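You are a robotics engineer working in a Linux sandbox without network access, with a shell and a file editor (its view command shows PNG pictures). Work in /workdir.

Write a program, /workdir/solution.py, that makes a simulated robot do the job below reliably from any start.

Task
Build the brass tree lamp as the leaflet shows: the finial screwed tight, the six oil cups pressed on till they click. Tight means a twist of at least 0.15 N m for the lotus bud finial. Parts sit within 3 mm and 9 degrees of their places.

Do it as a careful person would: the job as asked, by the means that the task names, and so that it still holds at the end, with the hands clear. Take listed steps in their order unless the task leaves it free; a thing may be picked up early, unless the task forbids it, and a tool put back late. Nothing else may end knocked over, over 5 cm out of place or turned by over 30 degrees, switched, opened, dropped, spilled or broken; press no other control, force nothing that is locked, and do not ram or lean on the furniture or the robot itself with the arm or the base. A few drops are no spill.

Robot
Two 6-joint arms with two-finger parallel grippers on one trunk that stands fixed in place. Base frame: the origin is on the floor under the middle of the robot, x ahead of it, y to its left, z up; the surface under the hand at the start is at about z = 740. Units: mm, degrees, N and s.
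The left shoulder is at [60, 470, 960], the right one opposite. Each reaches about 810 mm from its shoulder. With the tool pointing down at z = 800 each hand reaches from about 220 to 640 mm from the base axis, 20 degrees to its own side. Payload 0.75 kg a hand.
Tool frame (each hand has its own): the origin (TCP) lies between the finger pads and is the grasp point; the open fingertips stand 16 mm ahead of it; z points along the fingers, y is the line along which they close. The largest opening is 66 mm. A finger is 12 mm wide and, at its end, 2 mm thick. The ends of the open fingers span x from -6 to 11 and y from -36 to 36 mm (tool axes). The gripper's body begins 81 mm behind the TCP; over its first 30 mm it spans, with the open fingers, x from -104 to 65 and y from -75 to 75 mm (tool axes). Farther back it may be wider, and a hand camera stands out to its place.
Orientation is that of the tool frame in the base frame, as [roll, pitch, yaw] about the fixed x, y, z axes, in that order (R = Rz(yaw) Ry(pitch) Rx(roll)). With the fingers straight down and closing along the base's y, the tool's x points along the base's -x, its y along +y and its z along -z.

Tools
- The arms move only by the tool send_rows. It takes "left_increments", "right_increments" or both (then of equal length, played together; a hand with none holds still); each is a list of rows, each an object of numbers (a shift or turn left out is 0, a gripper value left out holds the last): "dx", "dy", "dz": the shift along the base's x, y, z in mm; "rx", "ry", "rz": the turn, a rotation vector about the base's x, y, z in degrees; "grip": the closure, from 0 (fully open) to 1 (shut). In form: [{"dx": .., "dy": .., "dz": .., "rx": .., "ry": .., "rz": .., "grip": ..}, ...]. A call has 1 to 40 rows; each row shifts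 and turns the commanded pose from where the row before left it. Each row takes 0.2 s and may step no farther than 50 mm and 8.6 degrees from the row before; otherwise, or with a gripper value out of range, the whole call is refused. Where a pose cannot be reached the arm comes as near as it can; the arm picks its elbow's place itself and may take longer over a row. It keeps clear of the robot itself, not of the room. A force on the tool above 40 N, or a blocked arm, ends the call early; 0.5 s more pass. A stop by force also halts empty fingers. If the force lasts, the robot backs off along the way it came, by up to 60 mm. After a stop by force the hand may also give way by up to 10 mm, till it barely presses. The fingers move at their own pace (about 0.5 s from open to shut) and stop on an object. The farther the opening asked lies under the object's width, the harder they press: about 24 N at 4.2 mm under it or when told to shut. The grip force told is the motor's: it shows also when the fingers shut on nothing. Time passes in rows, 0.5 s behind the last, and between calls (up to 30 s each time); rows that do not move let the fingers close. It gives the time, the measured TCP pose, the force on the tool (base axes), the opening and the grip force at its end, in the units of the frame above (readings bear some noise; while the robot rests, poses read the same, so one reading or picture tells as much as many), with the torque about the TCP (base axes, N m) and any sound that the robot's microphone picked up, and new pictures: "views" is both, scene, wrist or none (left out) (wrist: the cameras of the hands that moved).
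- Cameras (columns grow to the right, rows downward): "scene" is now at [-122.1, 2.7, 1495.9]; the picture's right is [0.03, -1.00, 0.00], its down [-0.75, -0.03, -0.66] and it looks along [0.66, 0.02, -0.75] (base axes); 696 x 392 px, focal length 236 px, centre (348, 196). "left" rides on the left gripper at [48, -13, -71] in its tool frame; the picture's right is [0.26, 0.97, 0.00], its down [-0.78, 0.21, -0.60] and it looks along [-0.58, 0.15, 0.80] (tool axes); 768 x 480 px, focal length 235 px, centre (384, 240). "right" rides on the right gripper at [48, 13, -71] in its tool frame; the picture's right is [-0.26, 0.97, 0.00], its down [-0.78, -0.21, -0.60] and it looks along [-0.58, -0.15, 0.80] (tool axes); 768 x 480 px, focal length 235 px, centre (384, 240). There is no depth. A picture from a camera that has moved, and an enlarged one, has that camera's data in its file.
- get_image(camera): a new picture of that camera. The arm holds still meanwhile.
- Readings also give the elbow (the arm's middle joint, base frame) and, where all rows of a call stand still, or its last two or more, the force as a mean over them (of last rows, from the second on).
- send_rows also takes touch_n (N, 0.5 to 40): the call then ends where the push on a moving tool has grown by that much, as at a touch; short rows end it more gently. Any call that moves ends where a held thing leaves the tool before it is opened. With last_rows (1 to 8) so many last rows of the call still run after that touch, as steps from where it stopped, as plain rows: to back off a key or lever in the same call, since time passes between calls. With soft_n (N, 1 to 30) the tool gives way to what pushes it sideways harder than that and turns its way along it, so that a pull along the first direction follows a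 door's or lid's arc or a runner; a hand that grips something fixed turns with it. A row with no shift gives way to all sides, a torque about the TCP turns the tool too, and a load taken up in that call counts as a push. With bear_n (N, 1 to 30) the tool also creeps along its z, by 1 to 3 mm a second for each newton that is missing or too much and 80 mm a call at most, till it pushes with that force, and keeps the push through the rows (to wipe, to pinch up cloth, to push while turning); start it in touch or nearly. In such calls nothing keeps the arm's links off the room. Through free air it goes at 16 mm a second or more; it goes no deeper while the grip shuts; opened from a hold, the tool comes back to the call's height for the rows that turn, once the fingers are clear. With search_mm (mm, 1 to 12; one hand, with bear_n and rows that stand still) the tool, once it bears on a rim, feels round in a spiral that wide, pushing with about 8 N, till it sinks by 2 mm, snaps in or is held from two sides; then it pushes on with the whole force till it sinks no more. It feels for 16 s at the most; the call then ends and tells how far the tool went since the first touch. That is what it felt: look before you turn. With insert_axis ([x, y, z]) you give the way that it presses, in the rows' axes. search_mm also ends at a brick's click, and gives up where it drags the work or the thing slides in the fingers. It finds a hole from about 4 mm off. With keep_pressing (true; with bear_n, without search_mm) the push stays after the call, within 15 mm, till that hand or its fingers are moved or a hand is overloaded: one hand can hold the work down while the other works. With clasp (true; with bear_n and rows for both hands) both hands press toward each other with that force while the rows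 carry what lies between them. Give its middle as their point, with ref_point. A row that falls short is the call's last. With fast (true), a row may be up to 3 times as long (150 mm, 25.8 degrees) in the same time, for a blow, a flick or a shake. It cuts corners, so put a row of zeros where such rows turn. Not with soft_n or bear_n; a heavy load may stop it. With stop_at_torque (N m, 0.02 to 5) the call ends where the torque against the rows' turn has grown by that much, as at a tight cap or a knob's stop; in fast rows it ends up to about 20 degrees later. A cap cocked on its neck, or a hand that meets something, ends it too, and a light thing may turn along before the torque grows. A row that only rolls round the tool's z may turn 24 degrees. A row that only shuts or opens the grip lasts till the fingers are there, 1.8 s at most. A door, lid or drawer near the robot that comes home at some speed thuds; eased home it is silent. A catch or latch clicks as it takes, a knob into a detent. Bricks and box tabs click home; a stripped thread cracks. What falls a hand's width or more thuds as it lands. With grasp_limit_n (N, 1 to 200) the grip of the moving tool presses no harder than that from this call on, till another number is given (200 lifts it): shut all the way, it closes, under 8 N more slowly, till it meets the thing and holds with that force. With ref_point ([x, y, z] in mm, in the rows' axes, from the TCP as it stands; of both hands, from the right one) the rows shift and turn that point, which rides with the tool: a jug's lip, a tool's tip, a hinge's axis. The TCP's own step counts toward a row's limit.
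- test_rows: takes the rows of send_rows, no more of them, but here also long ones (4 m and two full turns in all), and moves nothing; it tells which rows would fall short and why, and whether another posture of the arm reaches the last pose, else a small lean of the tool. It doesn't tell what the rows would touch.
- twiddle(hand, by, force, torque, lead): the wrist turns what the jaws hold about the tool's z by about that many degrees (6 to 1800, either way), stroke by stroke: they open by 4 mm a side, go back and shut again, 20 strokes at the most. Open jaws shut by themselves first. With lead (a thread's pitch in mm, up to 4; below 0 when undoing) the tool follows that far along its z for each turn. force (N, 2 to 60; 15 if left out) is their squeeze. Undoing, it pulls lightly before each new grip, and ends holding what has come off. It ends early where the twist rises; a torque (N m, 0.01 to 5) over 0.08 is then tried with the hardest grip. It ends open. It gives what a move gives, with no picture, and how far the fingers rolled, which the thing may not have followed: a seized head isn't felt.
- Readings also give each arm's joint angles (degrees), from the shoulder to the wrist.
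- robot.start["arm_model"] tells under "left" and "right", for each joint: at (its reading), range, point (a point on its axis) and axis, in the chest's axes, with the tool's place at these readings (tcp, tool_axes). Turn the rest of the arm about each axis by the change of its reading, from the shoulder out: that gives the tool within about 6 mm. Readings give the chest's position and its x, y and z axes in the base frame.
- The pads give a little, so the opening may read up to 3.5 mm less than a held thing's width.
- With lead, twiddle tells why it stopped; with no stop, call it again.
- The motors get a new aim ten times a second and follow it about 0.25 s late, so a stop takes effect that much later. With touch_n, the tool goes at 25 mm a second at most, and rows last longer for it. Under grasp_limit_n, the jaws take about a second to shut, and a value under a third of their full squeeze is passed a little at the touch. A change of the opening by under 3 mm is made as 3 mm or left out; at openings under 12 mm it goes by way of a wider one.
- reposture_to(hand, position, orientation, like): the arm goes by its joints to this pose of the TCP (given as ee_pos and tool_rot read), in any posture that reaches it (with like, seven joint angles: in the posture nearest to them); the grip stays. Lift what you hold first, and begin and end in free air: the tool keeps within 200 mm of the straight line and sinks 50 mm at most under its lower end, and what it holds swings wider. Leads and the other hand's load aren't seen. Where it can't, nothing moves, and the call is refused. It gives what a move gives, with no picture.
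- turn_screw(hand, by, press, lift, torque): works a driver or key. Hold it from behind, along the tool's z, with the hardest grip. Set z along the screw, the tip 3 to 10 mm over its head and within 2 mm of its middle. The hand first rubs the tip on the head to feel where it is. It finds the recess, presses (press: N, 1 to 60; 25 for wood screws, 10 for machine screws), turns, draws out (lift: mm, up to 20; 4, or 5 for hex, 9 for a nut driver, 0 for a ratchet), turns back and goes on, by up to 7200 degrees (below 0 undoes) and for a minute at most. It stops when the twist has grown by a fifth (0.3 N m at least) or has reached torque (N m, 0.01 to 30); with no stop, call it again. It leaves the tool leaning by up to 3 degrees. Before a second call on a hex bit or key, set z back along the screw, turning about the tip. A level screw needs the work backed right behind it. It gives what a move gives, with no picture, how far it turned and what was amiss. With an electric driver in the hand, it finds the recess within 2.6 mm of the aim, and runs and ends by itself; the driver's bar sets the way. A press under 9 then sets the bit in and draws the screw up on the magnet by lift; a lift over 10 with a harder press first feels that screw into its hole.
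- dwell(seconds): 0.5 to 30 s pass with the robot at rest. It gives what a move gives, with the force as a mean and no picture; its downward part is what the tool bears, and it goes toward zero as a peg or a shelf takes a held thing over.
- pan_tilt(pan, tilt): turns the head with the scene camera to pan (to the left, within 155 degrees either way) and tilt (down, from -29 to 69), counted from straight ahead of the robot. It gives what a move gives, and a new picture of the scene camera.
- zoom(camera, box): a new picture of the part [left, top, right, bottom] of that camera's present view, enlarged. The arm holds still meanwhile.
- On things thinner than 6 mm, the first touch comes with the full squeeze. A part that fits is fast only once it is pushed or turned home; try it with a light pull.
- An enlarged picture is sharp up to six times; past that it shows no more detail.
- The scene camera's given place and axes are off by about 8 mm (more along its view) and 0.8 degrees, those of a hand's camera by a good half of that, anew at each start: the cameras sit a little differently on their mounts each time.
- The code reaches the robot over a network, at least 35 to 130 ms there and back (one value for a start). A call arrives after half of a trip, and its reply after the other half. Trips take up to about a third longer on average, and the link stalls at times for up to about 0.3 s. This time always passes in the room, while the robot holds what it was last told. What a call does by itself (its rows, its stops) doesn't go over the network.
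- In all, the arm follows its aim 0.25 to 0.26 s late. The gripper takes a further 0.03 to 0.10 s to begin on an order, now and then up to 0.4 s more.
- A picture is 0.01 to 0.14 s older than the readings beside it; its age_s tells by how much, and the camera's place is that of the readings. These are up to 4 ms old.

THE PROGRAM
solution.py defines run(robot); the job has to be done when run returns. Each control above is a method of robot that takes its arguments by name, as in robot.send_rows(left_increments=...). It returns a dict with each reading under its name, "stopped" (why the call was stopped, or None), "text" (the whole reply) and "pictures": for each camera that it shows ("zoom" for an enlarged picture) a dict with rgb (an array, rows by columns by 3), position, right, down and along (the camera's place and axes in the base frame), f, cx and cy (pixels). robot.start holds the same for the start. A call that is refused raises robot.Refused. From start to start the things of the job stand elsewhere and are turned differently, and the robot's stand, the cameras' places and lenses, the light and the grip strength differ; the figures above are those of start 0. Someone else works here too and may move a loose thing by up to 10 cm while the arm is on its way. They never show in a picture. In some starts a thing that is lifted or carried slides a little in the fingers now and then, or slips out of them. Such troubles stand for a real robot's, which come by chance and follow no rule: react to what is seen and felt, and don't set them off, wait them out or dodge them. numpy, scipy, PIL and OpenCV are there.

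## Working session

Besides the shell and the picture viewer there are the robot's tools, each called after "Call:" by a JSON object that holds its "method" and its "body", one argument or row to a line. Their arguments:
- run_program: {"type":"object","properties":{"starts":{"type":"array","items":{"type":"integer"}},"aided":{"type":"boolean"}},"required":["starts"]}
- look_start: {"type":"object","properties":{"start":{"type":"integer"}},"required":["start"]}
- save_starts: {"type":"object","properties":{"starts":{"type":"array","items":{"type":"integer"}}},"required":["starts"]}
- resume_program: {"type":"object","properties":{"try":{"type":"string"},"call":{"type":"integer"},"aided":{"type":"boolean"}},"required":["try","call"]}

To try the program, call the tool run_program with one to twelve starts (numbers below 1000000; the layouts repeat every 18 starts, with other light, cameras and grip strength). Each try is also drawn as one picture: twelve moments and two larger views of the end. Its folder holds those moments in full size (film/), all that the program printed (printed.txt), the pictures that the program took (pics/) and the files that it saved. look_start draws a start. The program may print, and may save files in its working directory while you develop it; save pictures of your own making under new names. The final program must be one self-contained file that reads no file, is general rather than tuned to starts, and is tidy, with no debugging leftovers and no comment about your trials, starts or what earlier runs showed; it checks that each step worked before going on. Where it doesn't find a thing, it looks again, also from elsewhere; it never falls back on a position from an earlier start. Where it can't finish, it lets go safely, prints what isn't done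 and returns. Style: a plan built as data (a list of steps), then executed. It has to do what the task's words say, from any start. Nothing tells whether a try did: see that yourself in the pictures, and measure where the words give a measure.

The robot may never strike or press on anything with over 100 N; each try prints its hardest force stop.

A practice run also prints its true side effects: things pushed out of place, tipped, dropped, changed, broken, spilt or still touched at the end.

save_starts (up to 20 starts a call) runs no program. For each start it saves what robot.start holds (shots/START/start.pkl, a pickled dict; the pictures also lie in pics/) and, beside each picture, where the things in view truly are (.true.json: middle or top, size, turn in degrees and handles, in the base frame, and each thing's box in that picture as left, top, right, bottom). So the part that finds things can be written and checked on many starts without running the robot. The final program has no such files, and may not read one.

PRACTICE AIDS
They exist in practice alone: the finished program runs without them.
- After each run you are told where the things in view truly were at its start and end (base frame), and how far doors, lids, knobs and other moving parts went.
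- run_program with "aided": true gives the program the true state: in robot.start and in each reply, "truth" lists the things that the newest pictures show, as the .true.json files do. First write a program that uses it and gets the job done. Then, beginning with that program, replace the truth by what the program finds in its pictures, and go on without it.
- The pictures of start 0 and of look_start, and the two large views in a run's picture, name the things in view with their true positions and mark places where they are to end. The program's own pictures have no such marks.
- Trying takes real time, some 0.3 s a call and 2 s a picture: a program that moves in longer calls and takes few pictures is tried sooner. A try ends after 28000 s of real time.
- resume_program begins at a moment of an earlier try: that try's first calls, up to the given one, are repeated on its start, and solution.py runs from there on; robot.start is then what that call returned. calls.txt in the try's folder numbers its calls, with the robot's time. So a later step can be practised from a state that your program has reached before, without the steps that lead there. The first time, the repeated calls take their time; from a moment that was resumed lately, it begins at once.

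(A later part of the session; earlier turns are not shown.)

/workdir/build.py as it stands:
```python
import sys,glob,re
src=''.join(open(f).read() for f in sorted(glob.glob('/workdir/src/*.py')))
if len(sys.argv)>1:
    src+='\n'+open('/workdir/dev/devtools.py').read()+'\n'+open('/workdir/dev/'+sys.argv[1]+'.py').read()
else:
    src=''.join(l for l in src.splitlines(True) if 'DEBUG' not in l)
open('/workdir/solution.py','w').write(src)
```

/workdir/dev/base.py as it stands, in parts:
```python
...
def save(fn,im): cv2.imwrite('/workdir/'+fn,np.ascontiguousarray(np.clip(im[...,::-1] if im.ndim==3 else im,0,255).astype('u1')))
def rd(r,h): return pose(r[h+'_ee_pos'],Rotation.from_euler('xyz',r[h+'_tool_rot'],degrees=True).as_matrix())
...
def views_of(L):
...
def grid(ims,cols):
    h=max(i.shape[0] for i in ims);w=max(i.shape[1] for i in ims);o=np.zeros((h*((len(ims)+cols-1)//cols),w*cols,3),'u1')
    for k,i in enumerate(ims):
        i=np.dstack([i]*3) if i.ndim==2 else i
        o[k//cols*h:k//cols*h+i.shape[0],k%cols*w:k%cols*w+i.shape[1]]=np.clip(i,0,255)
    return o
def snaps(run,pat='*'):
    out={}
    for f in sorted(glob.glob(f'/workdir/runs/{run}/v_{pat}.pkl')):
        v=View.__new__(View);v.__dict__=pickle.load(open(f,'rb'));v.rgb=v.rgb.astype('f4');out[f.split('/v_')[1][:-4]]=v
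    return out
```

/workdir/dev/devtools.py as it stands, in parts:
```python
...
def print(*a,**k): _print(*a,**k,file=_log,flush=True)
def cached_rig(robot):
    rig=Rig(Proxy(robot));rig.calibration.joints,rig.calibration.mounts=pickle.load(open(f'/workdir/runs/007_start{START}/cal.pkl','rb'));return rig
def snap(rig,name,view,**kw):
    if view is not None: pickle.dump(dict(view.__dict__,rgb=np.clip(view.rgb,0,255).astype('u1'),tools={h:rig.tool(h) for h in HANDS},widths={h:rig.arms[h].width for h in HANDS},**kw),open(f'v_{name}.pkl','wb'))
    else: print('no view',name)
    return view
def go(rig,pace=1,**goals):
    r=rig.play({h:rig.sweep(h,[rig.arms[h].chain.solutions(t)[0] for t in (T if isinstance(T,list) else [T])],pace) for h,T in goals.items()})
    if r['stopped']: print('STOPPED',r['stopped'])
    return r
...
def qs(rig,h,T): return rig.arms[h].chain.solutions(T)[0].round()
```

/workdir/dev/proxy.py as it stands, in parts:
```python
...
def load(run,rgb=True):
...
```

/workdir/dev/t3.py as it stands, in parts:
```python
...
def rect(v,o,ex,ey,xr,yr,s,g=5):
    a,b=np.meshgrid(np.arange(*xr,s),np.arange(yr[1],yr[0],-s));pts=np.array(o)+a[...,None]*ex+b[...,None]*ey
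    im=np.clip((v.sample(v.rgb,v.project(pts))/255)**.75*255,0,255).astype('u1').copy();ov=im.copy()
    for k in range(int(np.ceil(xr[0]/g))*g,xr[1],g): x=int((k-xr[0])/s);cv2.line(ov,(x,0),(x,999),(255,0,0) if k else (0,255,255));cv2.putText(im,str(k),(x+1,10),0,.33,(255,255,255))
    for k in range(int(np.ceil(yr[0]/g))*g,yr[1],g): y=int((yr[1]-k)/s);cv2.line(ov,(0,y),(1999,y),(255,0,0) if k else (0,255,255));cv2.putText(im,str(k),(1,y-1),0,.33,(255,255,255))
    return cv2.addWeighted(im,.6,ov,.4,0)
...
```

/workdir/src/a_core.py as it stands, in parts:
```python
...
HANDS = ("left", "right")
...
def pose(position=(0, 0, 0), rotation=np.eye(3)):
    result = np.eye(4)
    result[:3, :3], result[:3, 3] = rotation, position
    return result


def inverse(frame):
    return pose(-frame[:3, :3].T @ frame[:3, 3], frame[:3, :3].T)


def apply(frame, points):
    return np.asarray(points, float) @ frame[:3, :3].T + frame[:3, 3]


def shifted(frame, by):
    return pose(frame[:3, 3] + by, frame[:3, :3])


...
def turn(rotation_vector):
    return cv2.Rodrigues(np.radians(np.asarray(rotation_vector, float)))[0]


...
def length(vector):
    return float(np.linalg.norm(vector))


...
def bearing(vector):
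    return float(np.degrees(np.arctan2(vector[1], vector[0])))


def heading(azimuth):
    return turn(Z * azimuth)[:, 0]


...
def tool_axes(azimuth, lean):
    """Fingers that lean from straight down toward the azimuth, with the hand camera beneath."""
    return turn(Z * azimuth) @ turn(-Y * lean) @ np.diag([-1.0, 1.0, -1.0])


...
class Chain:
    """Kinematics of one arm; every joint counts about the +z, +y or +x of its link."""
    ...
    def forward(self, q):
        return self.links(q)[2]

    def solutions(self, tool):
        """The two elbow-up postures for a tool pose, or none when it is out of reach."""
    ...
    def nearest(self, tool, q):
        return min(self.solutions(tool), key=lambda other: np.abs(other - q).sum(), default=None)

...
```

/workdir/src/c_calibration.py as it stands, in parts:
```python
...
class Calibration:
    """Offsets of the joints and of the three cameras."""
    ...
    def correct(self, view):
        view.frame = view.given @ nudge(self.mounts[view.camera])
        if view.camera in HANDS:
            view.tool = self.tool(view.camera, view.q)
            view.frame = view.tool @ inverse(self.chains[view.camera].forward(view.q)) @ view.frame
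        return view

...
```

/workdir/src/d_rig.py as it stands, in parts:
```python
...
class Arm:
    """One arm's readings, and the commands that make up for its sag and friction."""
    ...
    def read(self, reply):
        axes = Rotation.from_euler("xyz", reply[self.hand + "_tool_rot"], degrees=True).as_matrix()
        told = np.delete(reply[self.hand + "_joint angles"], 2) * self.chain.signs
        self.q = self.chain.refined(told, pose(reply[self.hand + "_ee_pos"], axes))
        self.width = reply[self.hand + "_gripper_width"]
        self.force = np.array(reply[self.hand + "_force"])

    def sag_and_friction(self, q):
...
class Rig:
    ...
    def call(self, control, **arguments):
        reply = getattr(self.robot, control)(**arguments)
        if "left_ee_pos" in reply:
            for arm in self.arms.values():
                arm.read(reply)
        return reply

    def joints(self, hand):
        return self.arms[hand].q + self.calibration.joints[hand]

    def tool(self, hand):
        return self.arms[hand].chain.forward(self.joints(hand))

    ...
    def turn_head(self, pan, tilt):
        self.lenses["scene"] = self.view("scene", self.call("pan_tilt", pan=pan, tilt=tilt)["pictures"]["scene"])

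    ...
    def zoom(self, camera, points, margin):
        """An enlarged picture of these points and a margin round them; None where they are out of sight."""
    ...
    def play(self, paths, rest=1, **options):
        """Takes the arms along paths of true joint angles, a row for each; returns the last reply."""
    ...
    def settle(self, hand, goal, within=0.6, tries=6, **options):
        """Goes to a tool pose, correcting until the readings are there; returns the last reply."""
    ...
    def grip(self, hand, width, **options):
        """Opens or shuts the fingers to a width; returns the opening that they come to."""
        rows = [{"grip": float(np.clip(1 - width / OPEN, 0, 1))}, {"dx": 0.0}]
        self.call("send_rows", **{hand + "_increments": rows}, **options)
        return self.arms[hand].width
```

Call:
{"method": "run_program", "body": {
  "starts": [5],
  "aided": true
}}

```text
start 5: the program ran to its end; ended at 149 s after 139 calls; force stops 1, the hardest at 40 N; side effects: none; picture: runs/012_start5/film.png
truly, at the start (base frame, mm): tree lamp foot middle [529.0, 3.0, 864.0], turned -111.0 degrees; brass drip plate middle [590.0, -155.0, 758.0], turned -90.0 degrees; brass spacer bead middle [579.0, 367.0, 762.0], turned 76.0 degrees; long cross arm middle [510.0, 145.0, 761.0], turned 0.0 degrees; brass spacer bead middle [454.0, 306.0, 762.0], turned -139.0 degrees; middle cross arm middle [525.0, 215.0, 761.0], turned 0.0 degrees; brass spacer bead middle [497.0, 360.0, 762.0], turned -101.0 degrees; short cross arm middle [605.0, 294.0, 761.0], turned 179.0 degrees; brass spacer bead middle [349.0, 269.0, 762.0], turned 77.0 degrees; brass top bowl middle [584.0, -285.0, 757.0], turned 18.0 degrees; lotus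 bud finial middle [584.0, -368.0, 762.0], turned -72.0 degrees; brass oil cup middle [416.0, -393.0, 755.0], turned 0.0 degrees; brass oil cup middle [466.0, -262.0, 762.0], turned 42.0 degrees; brass oil cup middle [473.0, -402.0, 754.0], turned -101.0 degrees; brass oil cup middle [468.0, -189.0, 762.0], turned -30.0 degrees; brass oil cup middle [389.0, -17.0, 762.0], turned -154.0 degrees
truly, at the end (base frame, mm): tree lamp foot middle [522.0, 9.0, 864.0], turned -111.0 degrees; brass drip plate middle [522.0, 10.0, 790.0], turned -74.0 degrees; brass spacer bead middle [579.0, 367.0, 762.0], turned 76.0 degrees; long cross arm middle [447.0, 83.0, 761.0], turned -4.0 degrees; brass spacer bead middle [454.0, 306.0, 762.0], turned -139.0 degrees; middle cross arm middle [525.0, 215.0, 761.0], turned 0.0 degrees; brass spacer bead middle [497.0, 360.0, 762.0], turned -101.0 degrees; short cross arm middle [605.0, 294.0, 761.0], turned 179.0 degrees; brass spacer bead middle [521.0, 9.0, 812.0], turned 64.0 degrees; brass top bowl middle [584.0, -285.0, 757.0], turned 18.0 degrees; lotus bud finial middle [586.0, -368.0, 762.0], turned 17.0 degrees; brass oil cup middle [416.0, -393.0, 755.0], turned 0.0 degrees; brass oil cup middle [466.0, -262.0, 762.0], turned 42.0 degrees; brass oil cup middle [473.0, -402.0, 754.0], turned -101.0 degrees; brass oil cup middle [468.0, -189.0, 762.0], turned -30.0 degrees; brass oil cup middle [389.0, -17.0, 762.0], turned -154.0 degrees
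```

```bash
cd /workdir && cat runs/012_start5/log.txt | cut -c1-400
```

```text
pick right [590, -155, 771] [ 41.  52.  84. -94.  32. 121.]
  width 23.2 [ 0.21  0.1  -0.26]
  width 23.2
thread [ 54.  38.  58. -46.  46.  61.] [ 54.  55.  68. -76.  32.  98.]
  truth [('lamp foot', [529.0, 3.0, 864.0], -111.0, 0), ('rip plate', [530.0, 3.0, 993.0], -75.0, 0)]
965 [-0.13 -0.08 -9.66] [ 2.3  3.7 -1.8] 23.2 None None
  truth [('lamp foot', [529.0, 3.0, 864.0], -111.0, 0), ('rip plate', [529.0, 3.0, 965.0], -75.0, 1)]
950 [-0.8  -0.69 -3.61] [ 2.2  1.6 -6. ] 23.2 None None
  truth [('lamp foot', [529.0, 3.0, 864.0], -111.0, 0), ('rip plate', [528.0, 2.0, 956.0], -75.0, 0)]
925 [-0.53 -1.23 -4.22] [-0.3 -3.  -1.3] 23.2 None None
  truth [('lamp foot', [529.0, 3.0, 864.0], -111.0, 0), ('rip plate', [529.0, 2.0, 930.0], -75.0, 0)]
895 [-0.03  0.89 -1.93] [ 0.2  1.2 -3.8] 23.2 None None
  truth [('lamp foot', [529.0, 3.0, 864.0], -111.0, 0), ('rip plate', [529.0, 4.0, 902.0], -75.0, 0)]
865 [ 0.37  0.18 -0.96] [ 0.1  1.  -1.3] 23.2 None None
  truth [('lamp foot', [529.0, 3.0, 864.0], -111.0, 0), ('rip plate', [529.0, 3.0, 873.0], -75.0, 0)]
835 [-0.97 -0.25 -2.6 ] [ 0.2 -1.7 -0.4] 23.2 None None
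  truth [('lamp foot', [529.0, 3.0, 864.0], -111.0, 0), ('rip plate', [528.0, 3.0, 842.0], -75.0, 0)]
805 [-0.21 -1.   -1.3 ] [-1.1 -1.7 -1.9] 23.2 None None
  truth [('lamp foot', [529.0, 3.0, 864.0], -111.0, 0), ('rip plate', [529.0, 2.0, 813.0], -75.0, 0)]
782 [ 0.48  0.41 -1.21] [-3.2 -3.6 -1.6] 23.2 None None
  truth [('lamp foot', [529.0, 3.0, 864.0], -111.0, 0), ('rip plate', [529.0, 4.0, 790.0], -75.0, 0)]
{'left_force': [0.8, -0.1, 0.0], 'left_mean force': [0.58, 0.01, 0.14], 'left_ft_torque': [-0.02, -0.02, -0.03], 'left_gripper_width': 66.0, 'left_gripper_force': 0.0, 'right_force': [-0.5, -1.1, 0.2], 'right_mean force': [-0.83, -1.42, 0.24], 'right_ft_torque': [-0.06, -0.06, -0.04], 'right_gripper_width': 45.2, 'right_gripper_force': 0.0}
  truth [('lamp foot', [529.0, 3.0, 864.0], -111.0, 0), ('rip plate', [529.0, 4.0, 790.0], -75.0, 0)]
  truth [('lamp foot', [529.0, 3.0, 864.0], -111.0, 0), ('rip plate', [529.0, 4.0, 790.0], -75.0, 0)]
pick left [349, 269, 767] [ -13.   32.  145. -127.   53.  177.]
  width 24.0 [ 2.43 -0.97  4.31]
  width 24.0
thread [-36.  38.  59. -47.  45.  62.] [-36.  43.  67. -58.  37.  77.]
  truth [('lamp foot', [529.0, 3.0, 864.0], -111.0, 0), ('acer bead', [531.0, 7.0, 996.0], 73.0, 1)]
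965 [-1.02  0.87 -2.77] [-4.2  2.3 -0.6] 24.0 None None
  truth [('lamp foot', [529.0, 3.0, 864.0], -111.0, 0), ('acer bead', [529.0, 6.0, 975.0], 74.0, 0)]
950 [-0.22 -0.92 -5.89] [ 5.9 -4.7 -1.9] 24.0 None None
  truth [('lamp foot', [529.0, 3.0, 864.0], -111.0, 0), ('acer bead', [530.0, 4.0, 957.0], 74.0, 0)]
925 [-1.81 -0.8  -1.81] [-2.8 -2.7  1.8] 24.0 None None
  truth [('lamp foot', [529.0, 3.0, 864.0], -111.0, 0), ('acer bead', [528.0, 4.0, 936.0], 74.0, 0)]
900 [-0.72 -0.26 -4.95] [ 6.8 -9.6 -1.6] 24.0 None None
  truth [('lamp foot', [529.0, 4.0, 864.0], -111.0, 0), ('acer bead', [529.0, 5.0, 908.0], 74.0, 0)]
{'left_force': [3.3, -1.2, -1.1], 'left_mean force': [3.67, -3.39, -1.27], 'left_ft_torque': [0.0, 0.0, 0.03], 'left_gripper_width': 45.0, 'left_gripper_force': 0.0, 'right_force': [0.9, 0.4, 0.5], 'right_mean force': [0.63, 0.62, -0.15], 'right_ft_torque': [0.05, -0.01, 0.0], 'right_gripper_width': 45.2, 'right_gripper_force': 0.0, 'heard': 'thud'}
  truth [('lamp foot', [529.0, 3.0, 864.0], -111.0, 0), ('acer bead', [529.0, 3.0, 812.0], 62.0, 0)]
  truth [('lamp foot', [529.0, 3.0, 864.0], -111.0, 0), ('acer bead', [529.0, 3.0, 812.0], 62.0, 0)]
pick left [510, 145, 766] [ -46.   44.   94.   72.   30. -106.]
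  width 6.0 [1.07 1.85 0.72]
  width 6.0
thread [-50.  41.  48.  24.  55. -37.] [-50.  48.  63.  34.  36. -51.]
  truth [('lamp foot', [529.0, 3.0, 864.0], -111.0, 0)]
965 [ 2.24 -1.44  7.94] [ 7.3 -8.4 12.6] 6.5 None None
  truth [('lamp foot', [529.0, 3.0, 864.0], -111.0, 0)]
950 [ 1.42 -2.61  8.04] [ 6.2 -9.1 15.4] 7.5 None None
  truth [('lamp foot', [529.0, 4.0, 864.0], -111.0, 0)]
925 [ -1.74   4.04 -11.48] [ 9.4 -8.7  4.5] 7.2 None None
  truth [('lamp foot', [524.0, 10.0, 868.0], -110.0, 4)]
895 [-1.61  1.19 -9.68] [ 8.5 -7.9  2.9] 7.2 None None
  truth [('lamp foot', [522.0, 9.0, 864.0], -111.0, 0)]
865 [-1.24  1.45 -4.75] [ 2.4 -3.2 -1.5] 7.2 None None
  truth [('lamp foot', [522.0, 9.0, 864.0], -111.0, 0)]
845 [ 0.18  0.72 -4.93] [0.8 0.1 1.4] 7.0 stopped in row 3 (left hand): the held thing left the tool; the commanded pose is now the measured one None
  truth [('lamp foot', [522.0, 9.0, 864.0], -111.0, 0)]
{'left_force': [-0.4, -0.2, -0.3], 'left_mean force': [0.01, 0.5, 0.17], 'left_ft_torque': [0.01, -0.05, -0.03], 'left_gripper_width': 42.0, 'left_gripper_force': 0.1, 'right_force': [0.8, 0.1, -0.1], 'right_mean force': [0.04, 0.19, -0.07], 'right_ft_torque': [-0.01, 0.02, 0.01], 'right_gripper_width': 45.2, 'right_gripper_force': 0.0, 'stops so far': '1, the hardest at 40 N'}
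  truth [('lamp foot', [522.0, 9.0, 864.0], -111.0, 0)]
  truth [('lamp foot', [522.0, 9.0, 864.0], -111.0, 0)]
```

```bash
cd /workdir/dev && cat > lag2.py <<'E'
from base import *
run,h,a,b=sys.argv[1],sys.argv[2],int(sys.argv[3]),int(sys.argv[4])
L=load(run,False);arm=Arm(h,L[0]['r']);ch=arm.chain
sag,band=arm.sag_and_friction(arm.q);T=ch.forward(arm.q-sag);qc=arm.q-sag
for e in L[1:]:
    if e['name']!='send_rows' or h+'_increments' not in e['kw']: continue
    for r in e['kw'][h+'_increments']: T=pose(T[:3,3]+[r.get(k,0) for k in('dx','dy','dz')],turn([r.get(k,0) for k in('rx','ry','rz')])@T[:3,:3])
    q0=arm.q;arm.read(e['r']);qn=ch.nearest(T,arm.q);sag,band=arm.sag_and_friction(arm.q)
    if qn is None: continue
    if a<=e['n']<=b: print(e['n'],len(e['kw'][h+'_increments']),'cmd',(qn-qc)[:3],'read',(arm.q-q0)[:3],'s',(qn+sag-arm.q)[:5],band[1].round(2),e['r'][h+'_ee_pos'][2],e['r']['stopped'])
    qc=qn
    if e['r']['stopped']: T=rd(e['r'],h)
E
python3 lag2.py 012_start5 right 15 50; grep -n "stop" ../runs/012_start5/calls.txt | head; python3 - <<'E'
from base import *
for e in load('012_start5',False):
    r=e.get('r',{})
    if r.get('stopped') or r.get('heard'): print(e['n'],r['time_s'],r['stopped'],r.get('heard'),r['left_ee_pos'],r['left_force'])
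E
```

```text
15 4 cmd [-0.3  -1.36  5.53] read [-0.13 -0.03  4.74] s [-0.27 -0.94  0.79 -0.57 -0.73] 1.19 1009.5 None
16 2 cmd [ 0.12 -0.47  0.72] read [-0.01 -0.04  0.83] s [-0.14 -1.38  0.68 -0.72 -0.35] 1.19 1004.5 None
17 2 cmd [ 0.18 -0.04 -0.76] read [-0.    0.01 -0.08] s [ 0.04 -1.43 -0.01 -0.59 -0.42] 1.19 1005.2 None
18 2 cmd [ 0.02 -0.05 -0.04] read [ 0.01 -0.04 -0.01] s [ 0.05 -1.43 -0.04 -0.19 -0.79] 1.19 1006.0 None
23 3 cmd [0.01 3.08 3.15] read [0.1  1.43 1.93] s [-0.04  0.23  1.18 -0.79 -1.01] 1.2 981.4 None
24 2 cmd [-0.3  -2.38  0.45] read [-0.02  0.01  0.77] s [-0.33 -2.17  0.86 -0.16 -0.93] 1.2 977.3 None
26 2 cmd [-0.08 -0.01  1.63] read [-0.15 -0.05  1.97] s [-0.25 -2.14  0.51 -0.6  -0.41] 1.19 968.0 None
27 2 cmd [ 0.3   0.4  -0.74] read [ 0.03 -0.02 -0.02] s [ 0.02 -1.71 -0.2  -0.19  0.01] 1.19 968.3 None
29 3 cmd [0.05 3.27 2.66] read [0.15 0.59 2.1 ] s [-0.09  0.97  0.36 -0.05 -0.69] 1.19 955.0 None
30 2 cmd [-0.3   0.93 -0.76] read [-0.16  1.06 -0.15] s [-0.22  0.85 -0.24 -0.22 -0.63] 1.2 942.6 None
32 4 cmd [0.3  2.15 2.43] read [0.08 2.32 1.66] s [ 0.    0.69  0.52 -0.48 -0.8 ] 1.2 913.5 None
33 2 cmd [-0.25 -2.37 -0.39] read [-0.04  0.02 -0.41] s [-0.21 -1.7   0.54 -0.88 -0.81] 1.2 914.8 None
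35 4 cmd [0.25 4.59 1.84] read [0.11 2.27 1.35] s [-0.07  0.62  1.03 -1.23 -1.05] 1.21 888.6 None
36 2 cmd [-0.3   0.01  0.31] read [-0.15  0.05  0.56] s [-0.22  0.58  0.77 -0.52 -0.6 ] 1.21 885.6 None
38 4 cmd [0.3  2.91 0.64] read [-0.02  2.8   0.96] s [ 0.1   0.7   0.44 -0.42 -0.32] 1.21 854.4 None
39 2 cmd [ 0.08  0.09 -0.75] read [ 0.05  0.1  -0.2 ] s [ 0.13  0.69 -0.12 -0.09  0.12] 1.21 853.9 None
41 4 cmd [ 0.03  3.24 -0.44] read [ 0.05  3.37 -0.38] s [ 0.11  0.57 -0.19 -0.24 -0.26] 1.22 824.7 None
42 2 cmd [-0.3  -1.37 -0.2 ] read [-0.    0.01 -0.26] s [-0.19 -0.81 -0.12 -0.7  -0.23] 1.22 825.1 None
44 3 cmd [-0.02  4.06 -0.38] read [-0.02  2.37 -0.26] s [-0.2   0.89 -0.26 -1.19 -0.52] 1.22 804.7 None
45 2 cmd [-0.    0.24 -0.14] read [ 0.    0.55 -0.58] s [-0.2   0.58  0.17 -1.58 -0.66] 1.22 802.1 None
47 4 cmd [0. 0. 0.] read [-0.    0.03 -0.01] s [-0.2   0.56  0.18 -0.48 -0.37] 1.22 803.4 None
49 6 cmd [  3.96 -12.01  14.41] read [ 3.59 -9.7  13.66] s [ 0.17 -1.89  0.91 -0.3  -0.01] 1.16 832.4 None
50 19 cmd [-31.62 -60.    36.21] read [-31.21 -62.08  37.14] s [-0.24 -0.82  0.01  0.41  0.54] 0.69 1000.6 None
87 93.8 None thud [531.3, 5.9, 913.5] [3.3, -1.2, -1.1]
102 114.2 stopped in row 1 (left hand): the force on the tool passed its limit at 40 N (the readings are from after the stop); the commanded pose is now the measured one None [509.6, 143.9, 767.6] [-0.3, -0.3, 0.9]
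132 140.6 stopped in row 3 (left hand): the held thing left the tool; the commanded pose is now the measured one None [529.2, 3.1, 858.6] [0.8, 0.1, 1.4]
```

View /workdir/runs/012_start5/film.png

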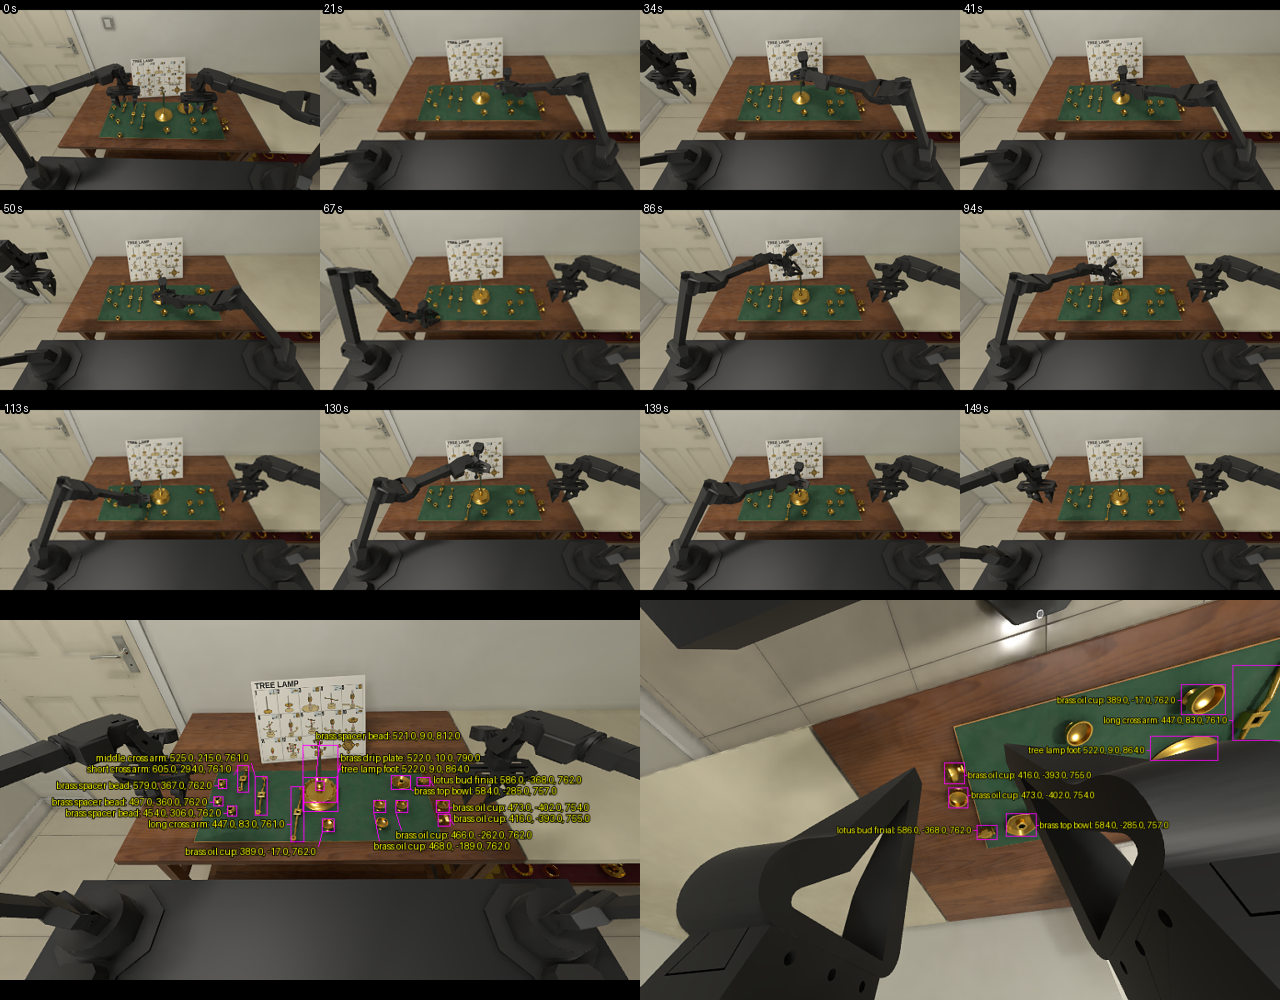

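```bash
cd /workdir
cat >> dev/devtools.py <<'E'
def where(rig,name,near):
    T=[t for t in rig.call('get_image',camera='scene')['truth'] if name in t['name']];return min(T,key=lambda t:length(np.subtract(t['centre'],near)))
E
cat > dev/exp5.py <<'E'
def run(robot):
    rig=cached_rig(robot)
    go(rig,left=P(280,480,1080,0,0),right=P(280,-480,1080,0,0));rig.turn_head(0,50)
    def pick(h,c,az,lean,w):
        T=P(*c,az,lean);print('pick',h,c,qs(rig,h,T));go(rig,**{h:[shifted(T,Z*120),shifted(T,Z*40)]});rig.grip(h,w);rig.settle(h,shifted(T,Z*10),1.5,rest=3);rig.settle(h,T,.8,rest=3)
        print('  width',rig.grip(h,0),(rig.tool(h)-T)[:3,3]);got=rig.tool(h);rig.settle(h,shifted(T,Z*60),3);print('  width',rig.arms[h].width);return got
    def put(h,T,w):
        go(rig,**{h:[shifted(T,Z*150),shifted(T,Z*40)]});rig.settle(h,shifted(T,Z*10),1.5,rest=3);rig.settle(h,T,1,rest=3);rig.grip(h,w);rig.settle(h,shifted(T,Z*60),3)
    def show(name,got,c,poses,r):
        off=apply(inverse(got),c)
        for i,T in enumerate(poses):
            print(qs(rig,'right',T));go(rig,right=T);rig.play({'right':[rig.joints('right')]},rest=3);p=apply(rig.tool('right'),[off])
            for cam in('left','right','scene'): snap(rig,f'{name}{i}_{cam}',rig.zoom(cam,p,r),got=got,c=c)
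    W=P(330,130,960,-100,80);print(qs(rig,'left',W));go(rig,left=W)
    got=pick('right',[590,-155,771],0,55,45);show('plate',got,[590,-155,758],[P(380,-90,975,90,55),P(380,-90,975,10,55)],62);put('right',got,45)
    got=pick('right',[584,-285,769.5],-15,50,42);show('bowl',got,[584,-285,757],[P(380,-90,975,90,50),P(380,-90,975,10,50)],40);put('right',got,42)
    got=pick('right',[584,-368,762],90,0,45);show('finial',got,[584,-368,762],[P(380,-90,975,0,0),P(380,-90,975,90,90),P(380,-90,975,10,90)],30);put('right',got,45)
    got=pick('right',[466,-262,777],-10,40,55);show('cup',got,[466,-262,762],[P(380,-90,975,90,40),P(380,-90,1030,10,40)],26)
    go(rig,left=[P(330,250,950,-60,30),P(380,150,800,-10,80)]);print(rig.joints('left'));snap(rig,'foot',rig.zoom('left',np.array([[529,3,770.]]),66))
    go(rig,left=[P(380,150,900,-10,60),P(380,150,810,-80,80)]);print(rig.joints('left'));snap(rig,'foot2',rig.zoom('left',np.array([[529,3,770.]]),66));snap(rig,'long',rig.zoom('left',np.array([[510,145,760.]]),66))
E
python3 build.py exp5; cd dev; python3 - <<'E'
from base import *
r=pickle.load(open('/workdir/shots/5/start.pkl','rb'))
P=lambda x,y,z,az,lean:pose([x,y,z],tool_axes(az,lean))
for h,Ps in dict(left=[(330,130,960,-100,80),(380,150,800,-10,80),(380,150,810,-80,80),(380,150,900,-10,60)],right=[(380,-90,975,90,55),(380,-90,975,10,55),(380,-90,975,0,0),(380,-90,975,90,90),(380,-90,975,10,90),(584,-368,762,90,0),(584,-285,769,-15,50),(466,-262,777,-10,40)]).items():
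    for p in Ps: print(h,p,Chain(h,r).solutions(P(*p))[0].round())
E
```

```text
left (330, 130, 960, -100, 80) [-26.  18. 123. -96.  72. 140.]
left (380, 150, 800, -10, 80) [ -66.   45.  124.  122.   74. -170.]
left (380, 150, 810, -80, 80) [ -24.   43.  125. -121.   73.  169.]
left (380, 150, 900, -10, 60) [ -63.   15.  126.   98.   44. -134.]
right (380, -90, 975, 90, 55) [  34.   13.  107.   68.   47. -100.]
right (380, -90, 975, 10, 55) [ 66.  13. 107. -68.  47. 100.]
right (380, -90, 975, 0, 0) [50. 29. 65.  0. 86. 50.]
right (380, -90, 975, 90, 90) [  29.   24.  117.  114.   72. -145.]
right (380, -90, 975, 10, 90) [  70.   24.  117. -114.   72.  145.]
right (584, -368, 762, 90, 0) [ 11.  51.  68.   0.  62. -79.]
right (584, -285, 769, -15, 50) [ 31.  44.  97. -92.  33. 126.]
right (466, -262, 777, -10, 40) [ 39.  31. 118. -85.  29. 126.]
```

Call:
{"method": "run_program", "body": {
  "starts": [5]
}}

```text
start 5: the program crashed; ended at 139 s after 85 calls; force stops 1, the hardest at 40 N; side effects: none; picture: runs/013_start5/film.png
truly, at the start (base frame, mm): tree lamp foot middle [529.0, 3.0, 864.0], turned -111.0 degrees; brass drip plate middle [590.0, -155.0, 758.0], turned -90.0 degrees; brass spacer bead middle [579.0, 367.0, 762.0], turned 76.0 degrees; long cross arm middle [510.0, 145.0, 761.0], turned 0.0 degrees; brass spacer bead middle [454.0, 306.0, 762.0], turned -139.0 degrees; middle cross arm middle [525.0, 215.0, 761.0], turned 0.0 degrees; brass spacer bead middle [497.0, 360.0, 762.0], turned -101.0 degrees; short cross arm middle [605.0, 294.0, 761.0], turned 179.0 degrees; brass spacer bead middle [349.0, 269.0, 762.0], turned 77.0 degrees; brass top bowl middle [584.0, -285.0, 757.0], turned 18.0 degrees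; lotus bud finial middle [584.0, -368.0, 762.0], turned -72.0 degrees; brass oil cup middle [416.0, -393.0, 755.0], turned 0.0 degrees; brass oil cup middle [466.0, -262.0, 762.0], turned 42.0 degrees; brass oil cup middle [473.0, -402.0, 754.0], turned -101.0 degrees; brass oil cup middle [468.0, -189.0, 762.0], turned -30.0 degrees; brass oil cup middle [389.0, -17.0, 762.0], turned -154.0 degrees
truly, at the end (base frame, mm): tree lamp foot middle [529.0, 3.0, 864.0], turned -111.0 degrees; brass drip plate middle [590.0, -155.0, 758.0], turned -90.0 degrees; brass spacer bead middle [579.0, 367.0, 762.0], turned 76.0 degrees; long cross arm middle [510.0, 145.0, 761.0], turned 0.0 degrees; brass spacer bead middle [454.0, 306.0, 762.0], turned -139.0 degrees; middle cross arm middle [525.0, 215.0, 761.0], turned 0.0 degrees; brass spacer bead middle [497.0, 360.0, 762.0], turned -101.0 degrees; short cross arm middle [605.0, 294.0, 761.0], turned 179.0 degrees; brass spacer bead middle [349.0, 269.0, 762.0], turned 77.0 degrees; brass top bowl middle [583.0, -285.0, 757.0], turned 11.0 degrees; brass oil cup middle [416.0, -393.0, 755.0], turned 0.0 degrees; brass oil cup middle [466.0, -262.0, 762.0], turned 42.0 degrees; brass oil cup middle [473.0, -402.0, 754.0], turned -101.0 degrees; brass oil cup middle [468.0, -189.0, 762.0], turned -30.0 degrees; brass oil cup middle [389.0, -17.0, 762.0], turned -154.0 degrees; brass oil cup middle [393.0, -187.0, 762.0], turned -166.0 degrees
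Traceback (most recent call last):
  File "solution.py", line 608, in run
    got=pick('right',[584,-368,762],90,0,45);show('finial',got,[584,-368,762],[P(380,-90,975,0,0),P(380,-90,975,90,90),P(380,-90,975,10,90)],30);put('right',got,45)
                                             ~~~~^^^^^^^^^^^^^^^^^^^^^^^^^^^^^^^^^^^^^^^^^^^^^^^^^^^^^^^^^^^^^^^^^^^^^^^^^^^^^^^^^^^^^^^^^^^^^^^
  File "solution.py", line 603, in show
    print(qs(rig,'right',T));go(rig,right=T);rig.play({'right':[rig.joints('right')]},rest=3);p=apply(rig.tool('right'),[off])
                             ~~^^^^^^^^^^^^^
  File "solution.py", line 573, in go
    r=rig.play({h:rig.sweep(h,[rig.arms[h].chain.solutions(t)[0] for t in (T if isinstance(T,list) else [T])],pace) for h,T in goals.items()})
  File "solution.py", line 510, in play
    reply = self.call("send_rows", **rows, **options)
  File "solution.py", line 454, in call
    reply = getattr(self.robot, control)(**arguments)
  File "/workdir/dev/proxy.py", line 15, in call
    t=time.time();r=fn(**kw);s._n+=1;s._rec(name,kw,r,time.time()-t);return r
                    ~~^^^^^^
Refused: row 1 steps farther than a row can; nothing moved
```

```bash
cd /workdir && cat runs/013_start5/log.txt | cut -c1-200 | grep -v '^\['; cd dev; cat > t4.py <<'E'
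from base import *
S=snaps('013_start5')
ims=[]
for k,v in S.items():
    if 'scene' in k and '0' not in k: continue
    im=cv2.resize(np.clip((v.rgb/255)**.8*255,0,255).astype('u1'),(256,160),interpolation=cv2.INTER_AREA);cv2.putText(im,k,(5,15),0,.5,(255,255,255));ims.append(im)
save('m.png',grid(ims,5))
E
python3 t4.py
```

```text
pick right [590, -155, 771] [ 41.  52.  84. -94.  32. 121.]
  width 23.2 [-0.3  -0.25  0.1 ]
  width 23.2
pick right [584, -285, 769.5] [ 31.  44.  97. -92.  33. 126.]
  width 21.5 [ 0.19 -0.53  0.56]
  width 21.5
pick right [584, -368, 762] [ 11.  51.  68.   0.  62. -79.]
  width 34.8 [-0.14  0.85  3.96]
  width 35.0
```

View /workdir/m.png

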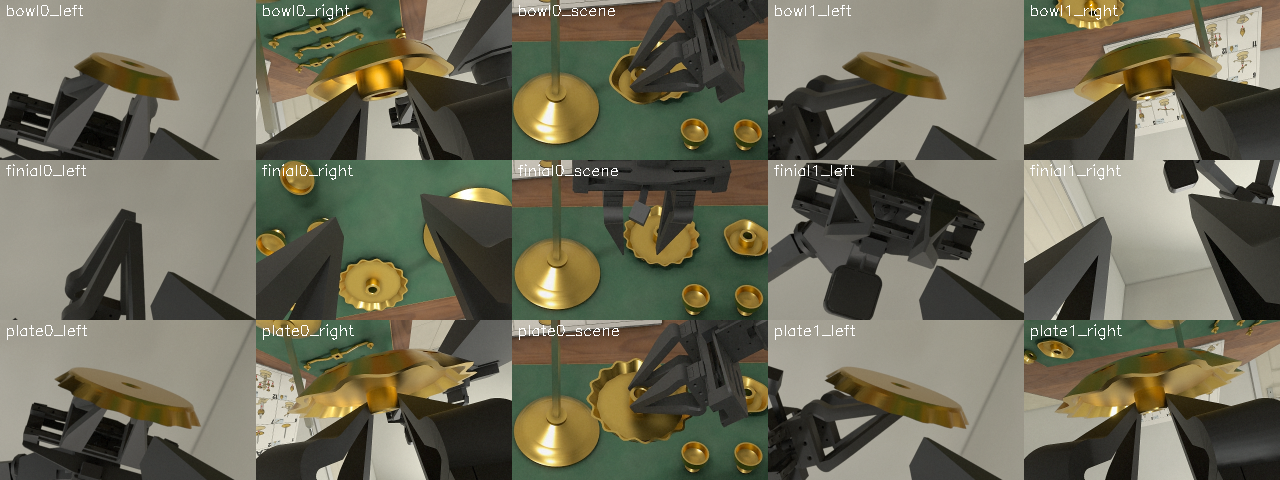

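```bash
cd /workdir/dev; cat > t4.py <<'E'
from base import *
import t3
from t3 import rect
S=snaps('013_start5');ims=[]
for k,h,r in [('plate1_left',9,60),('bowl1_left',8,38)]:
    v=S[k];o=apply(v.tools['right']@inverse(v.got),v.c)-Z*h;d=o-v.eye;print(np.degrees(np.arctan2(d[2],np.hypot(*d[:2]))))
    ims.append(rect(v,o,heading(bearing(d)-90),Z,(-r,r),(-8,22),r/600))
F=snaps('011_start5');L=load('011_start5',False);ch,_=views_of(L[:1]) if 0 else ({h:Chain(h,L[0]['r']) for h in HANDS},0)
c=Calibration(ch);c.joints,c.mounts=pickle.load(open('/workdir/runs/007_start5/cal.pkl','rb'))
for k in('finial_t','bowl_t','plate_s','foot_s'):
    v=F[k];v.q=v.q*[1,1,1,1,-1,1]+[0,0,0,180,0,180] if k!='plate_s' and 0 else v.q
    print(k,v.q)
v=F['bowl_t'];v.q=v.q*[1,1,1,1,-1,1]+[0,0,0,180,0,180];c.correct(v)
a=rect(v,[584,-285,760],X,Y,(-40,40),(-40,40),.2)
v=F['foot_s'];v.q=v.q*[1,1,1,1,-1,1]+[0,0,0,180,0,180];c.correct(v);o=np.array([529,3,749.])
b=rect(v,o,heading(bearing(o-v.eye)-90),Z,(-70,70),(-30,40),.175)
ims=[ims[0],ims[1],np.hstack([a[:400,:400],b[:400,:800]])]
save('m.png',np.vstack([i[:,:1200] for i in ims]))
E
python3 t4.py
```

```text
7.352082808196034
7.411054042674675
finial_t [ 41.07   0.36 129.16  12.31  12.27  -6.31]
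bowl_t [ 41.07   0.36 129.16  12.31  12.27  -6.31]
plate_s [ 36.79  -9.63 144.61  58.83 -27.33 -58.33]
foot_s [ 39.89   3.39 138.92  70.19  -0.93 -69.96]
```

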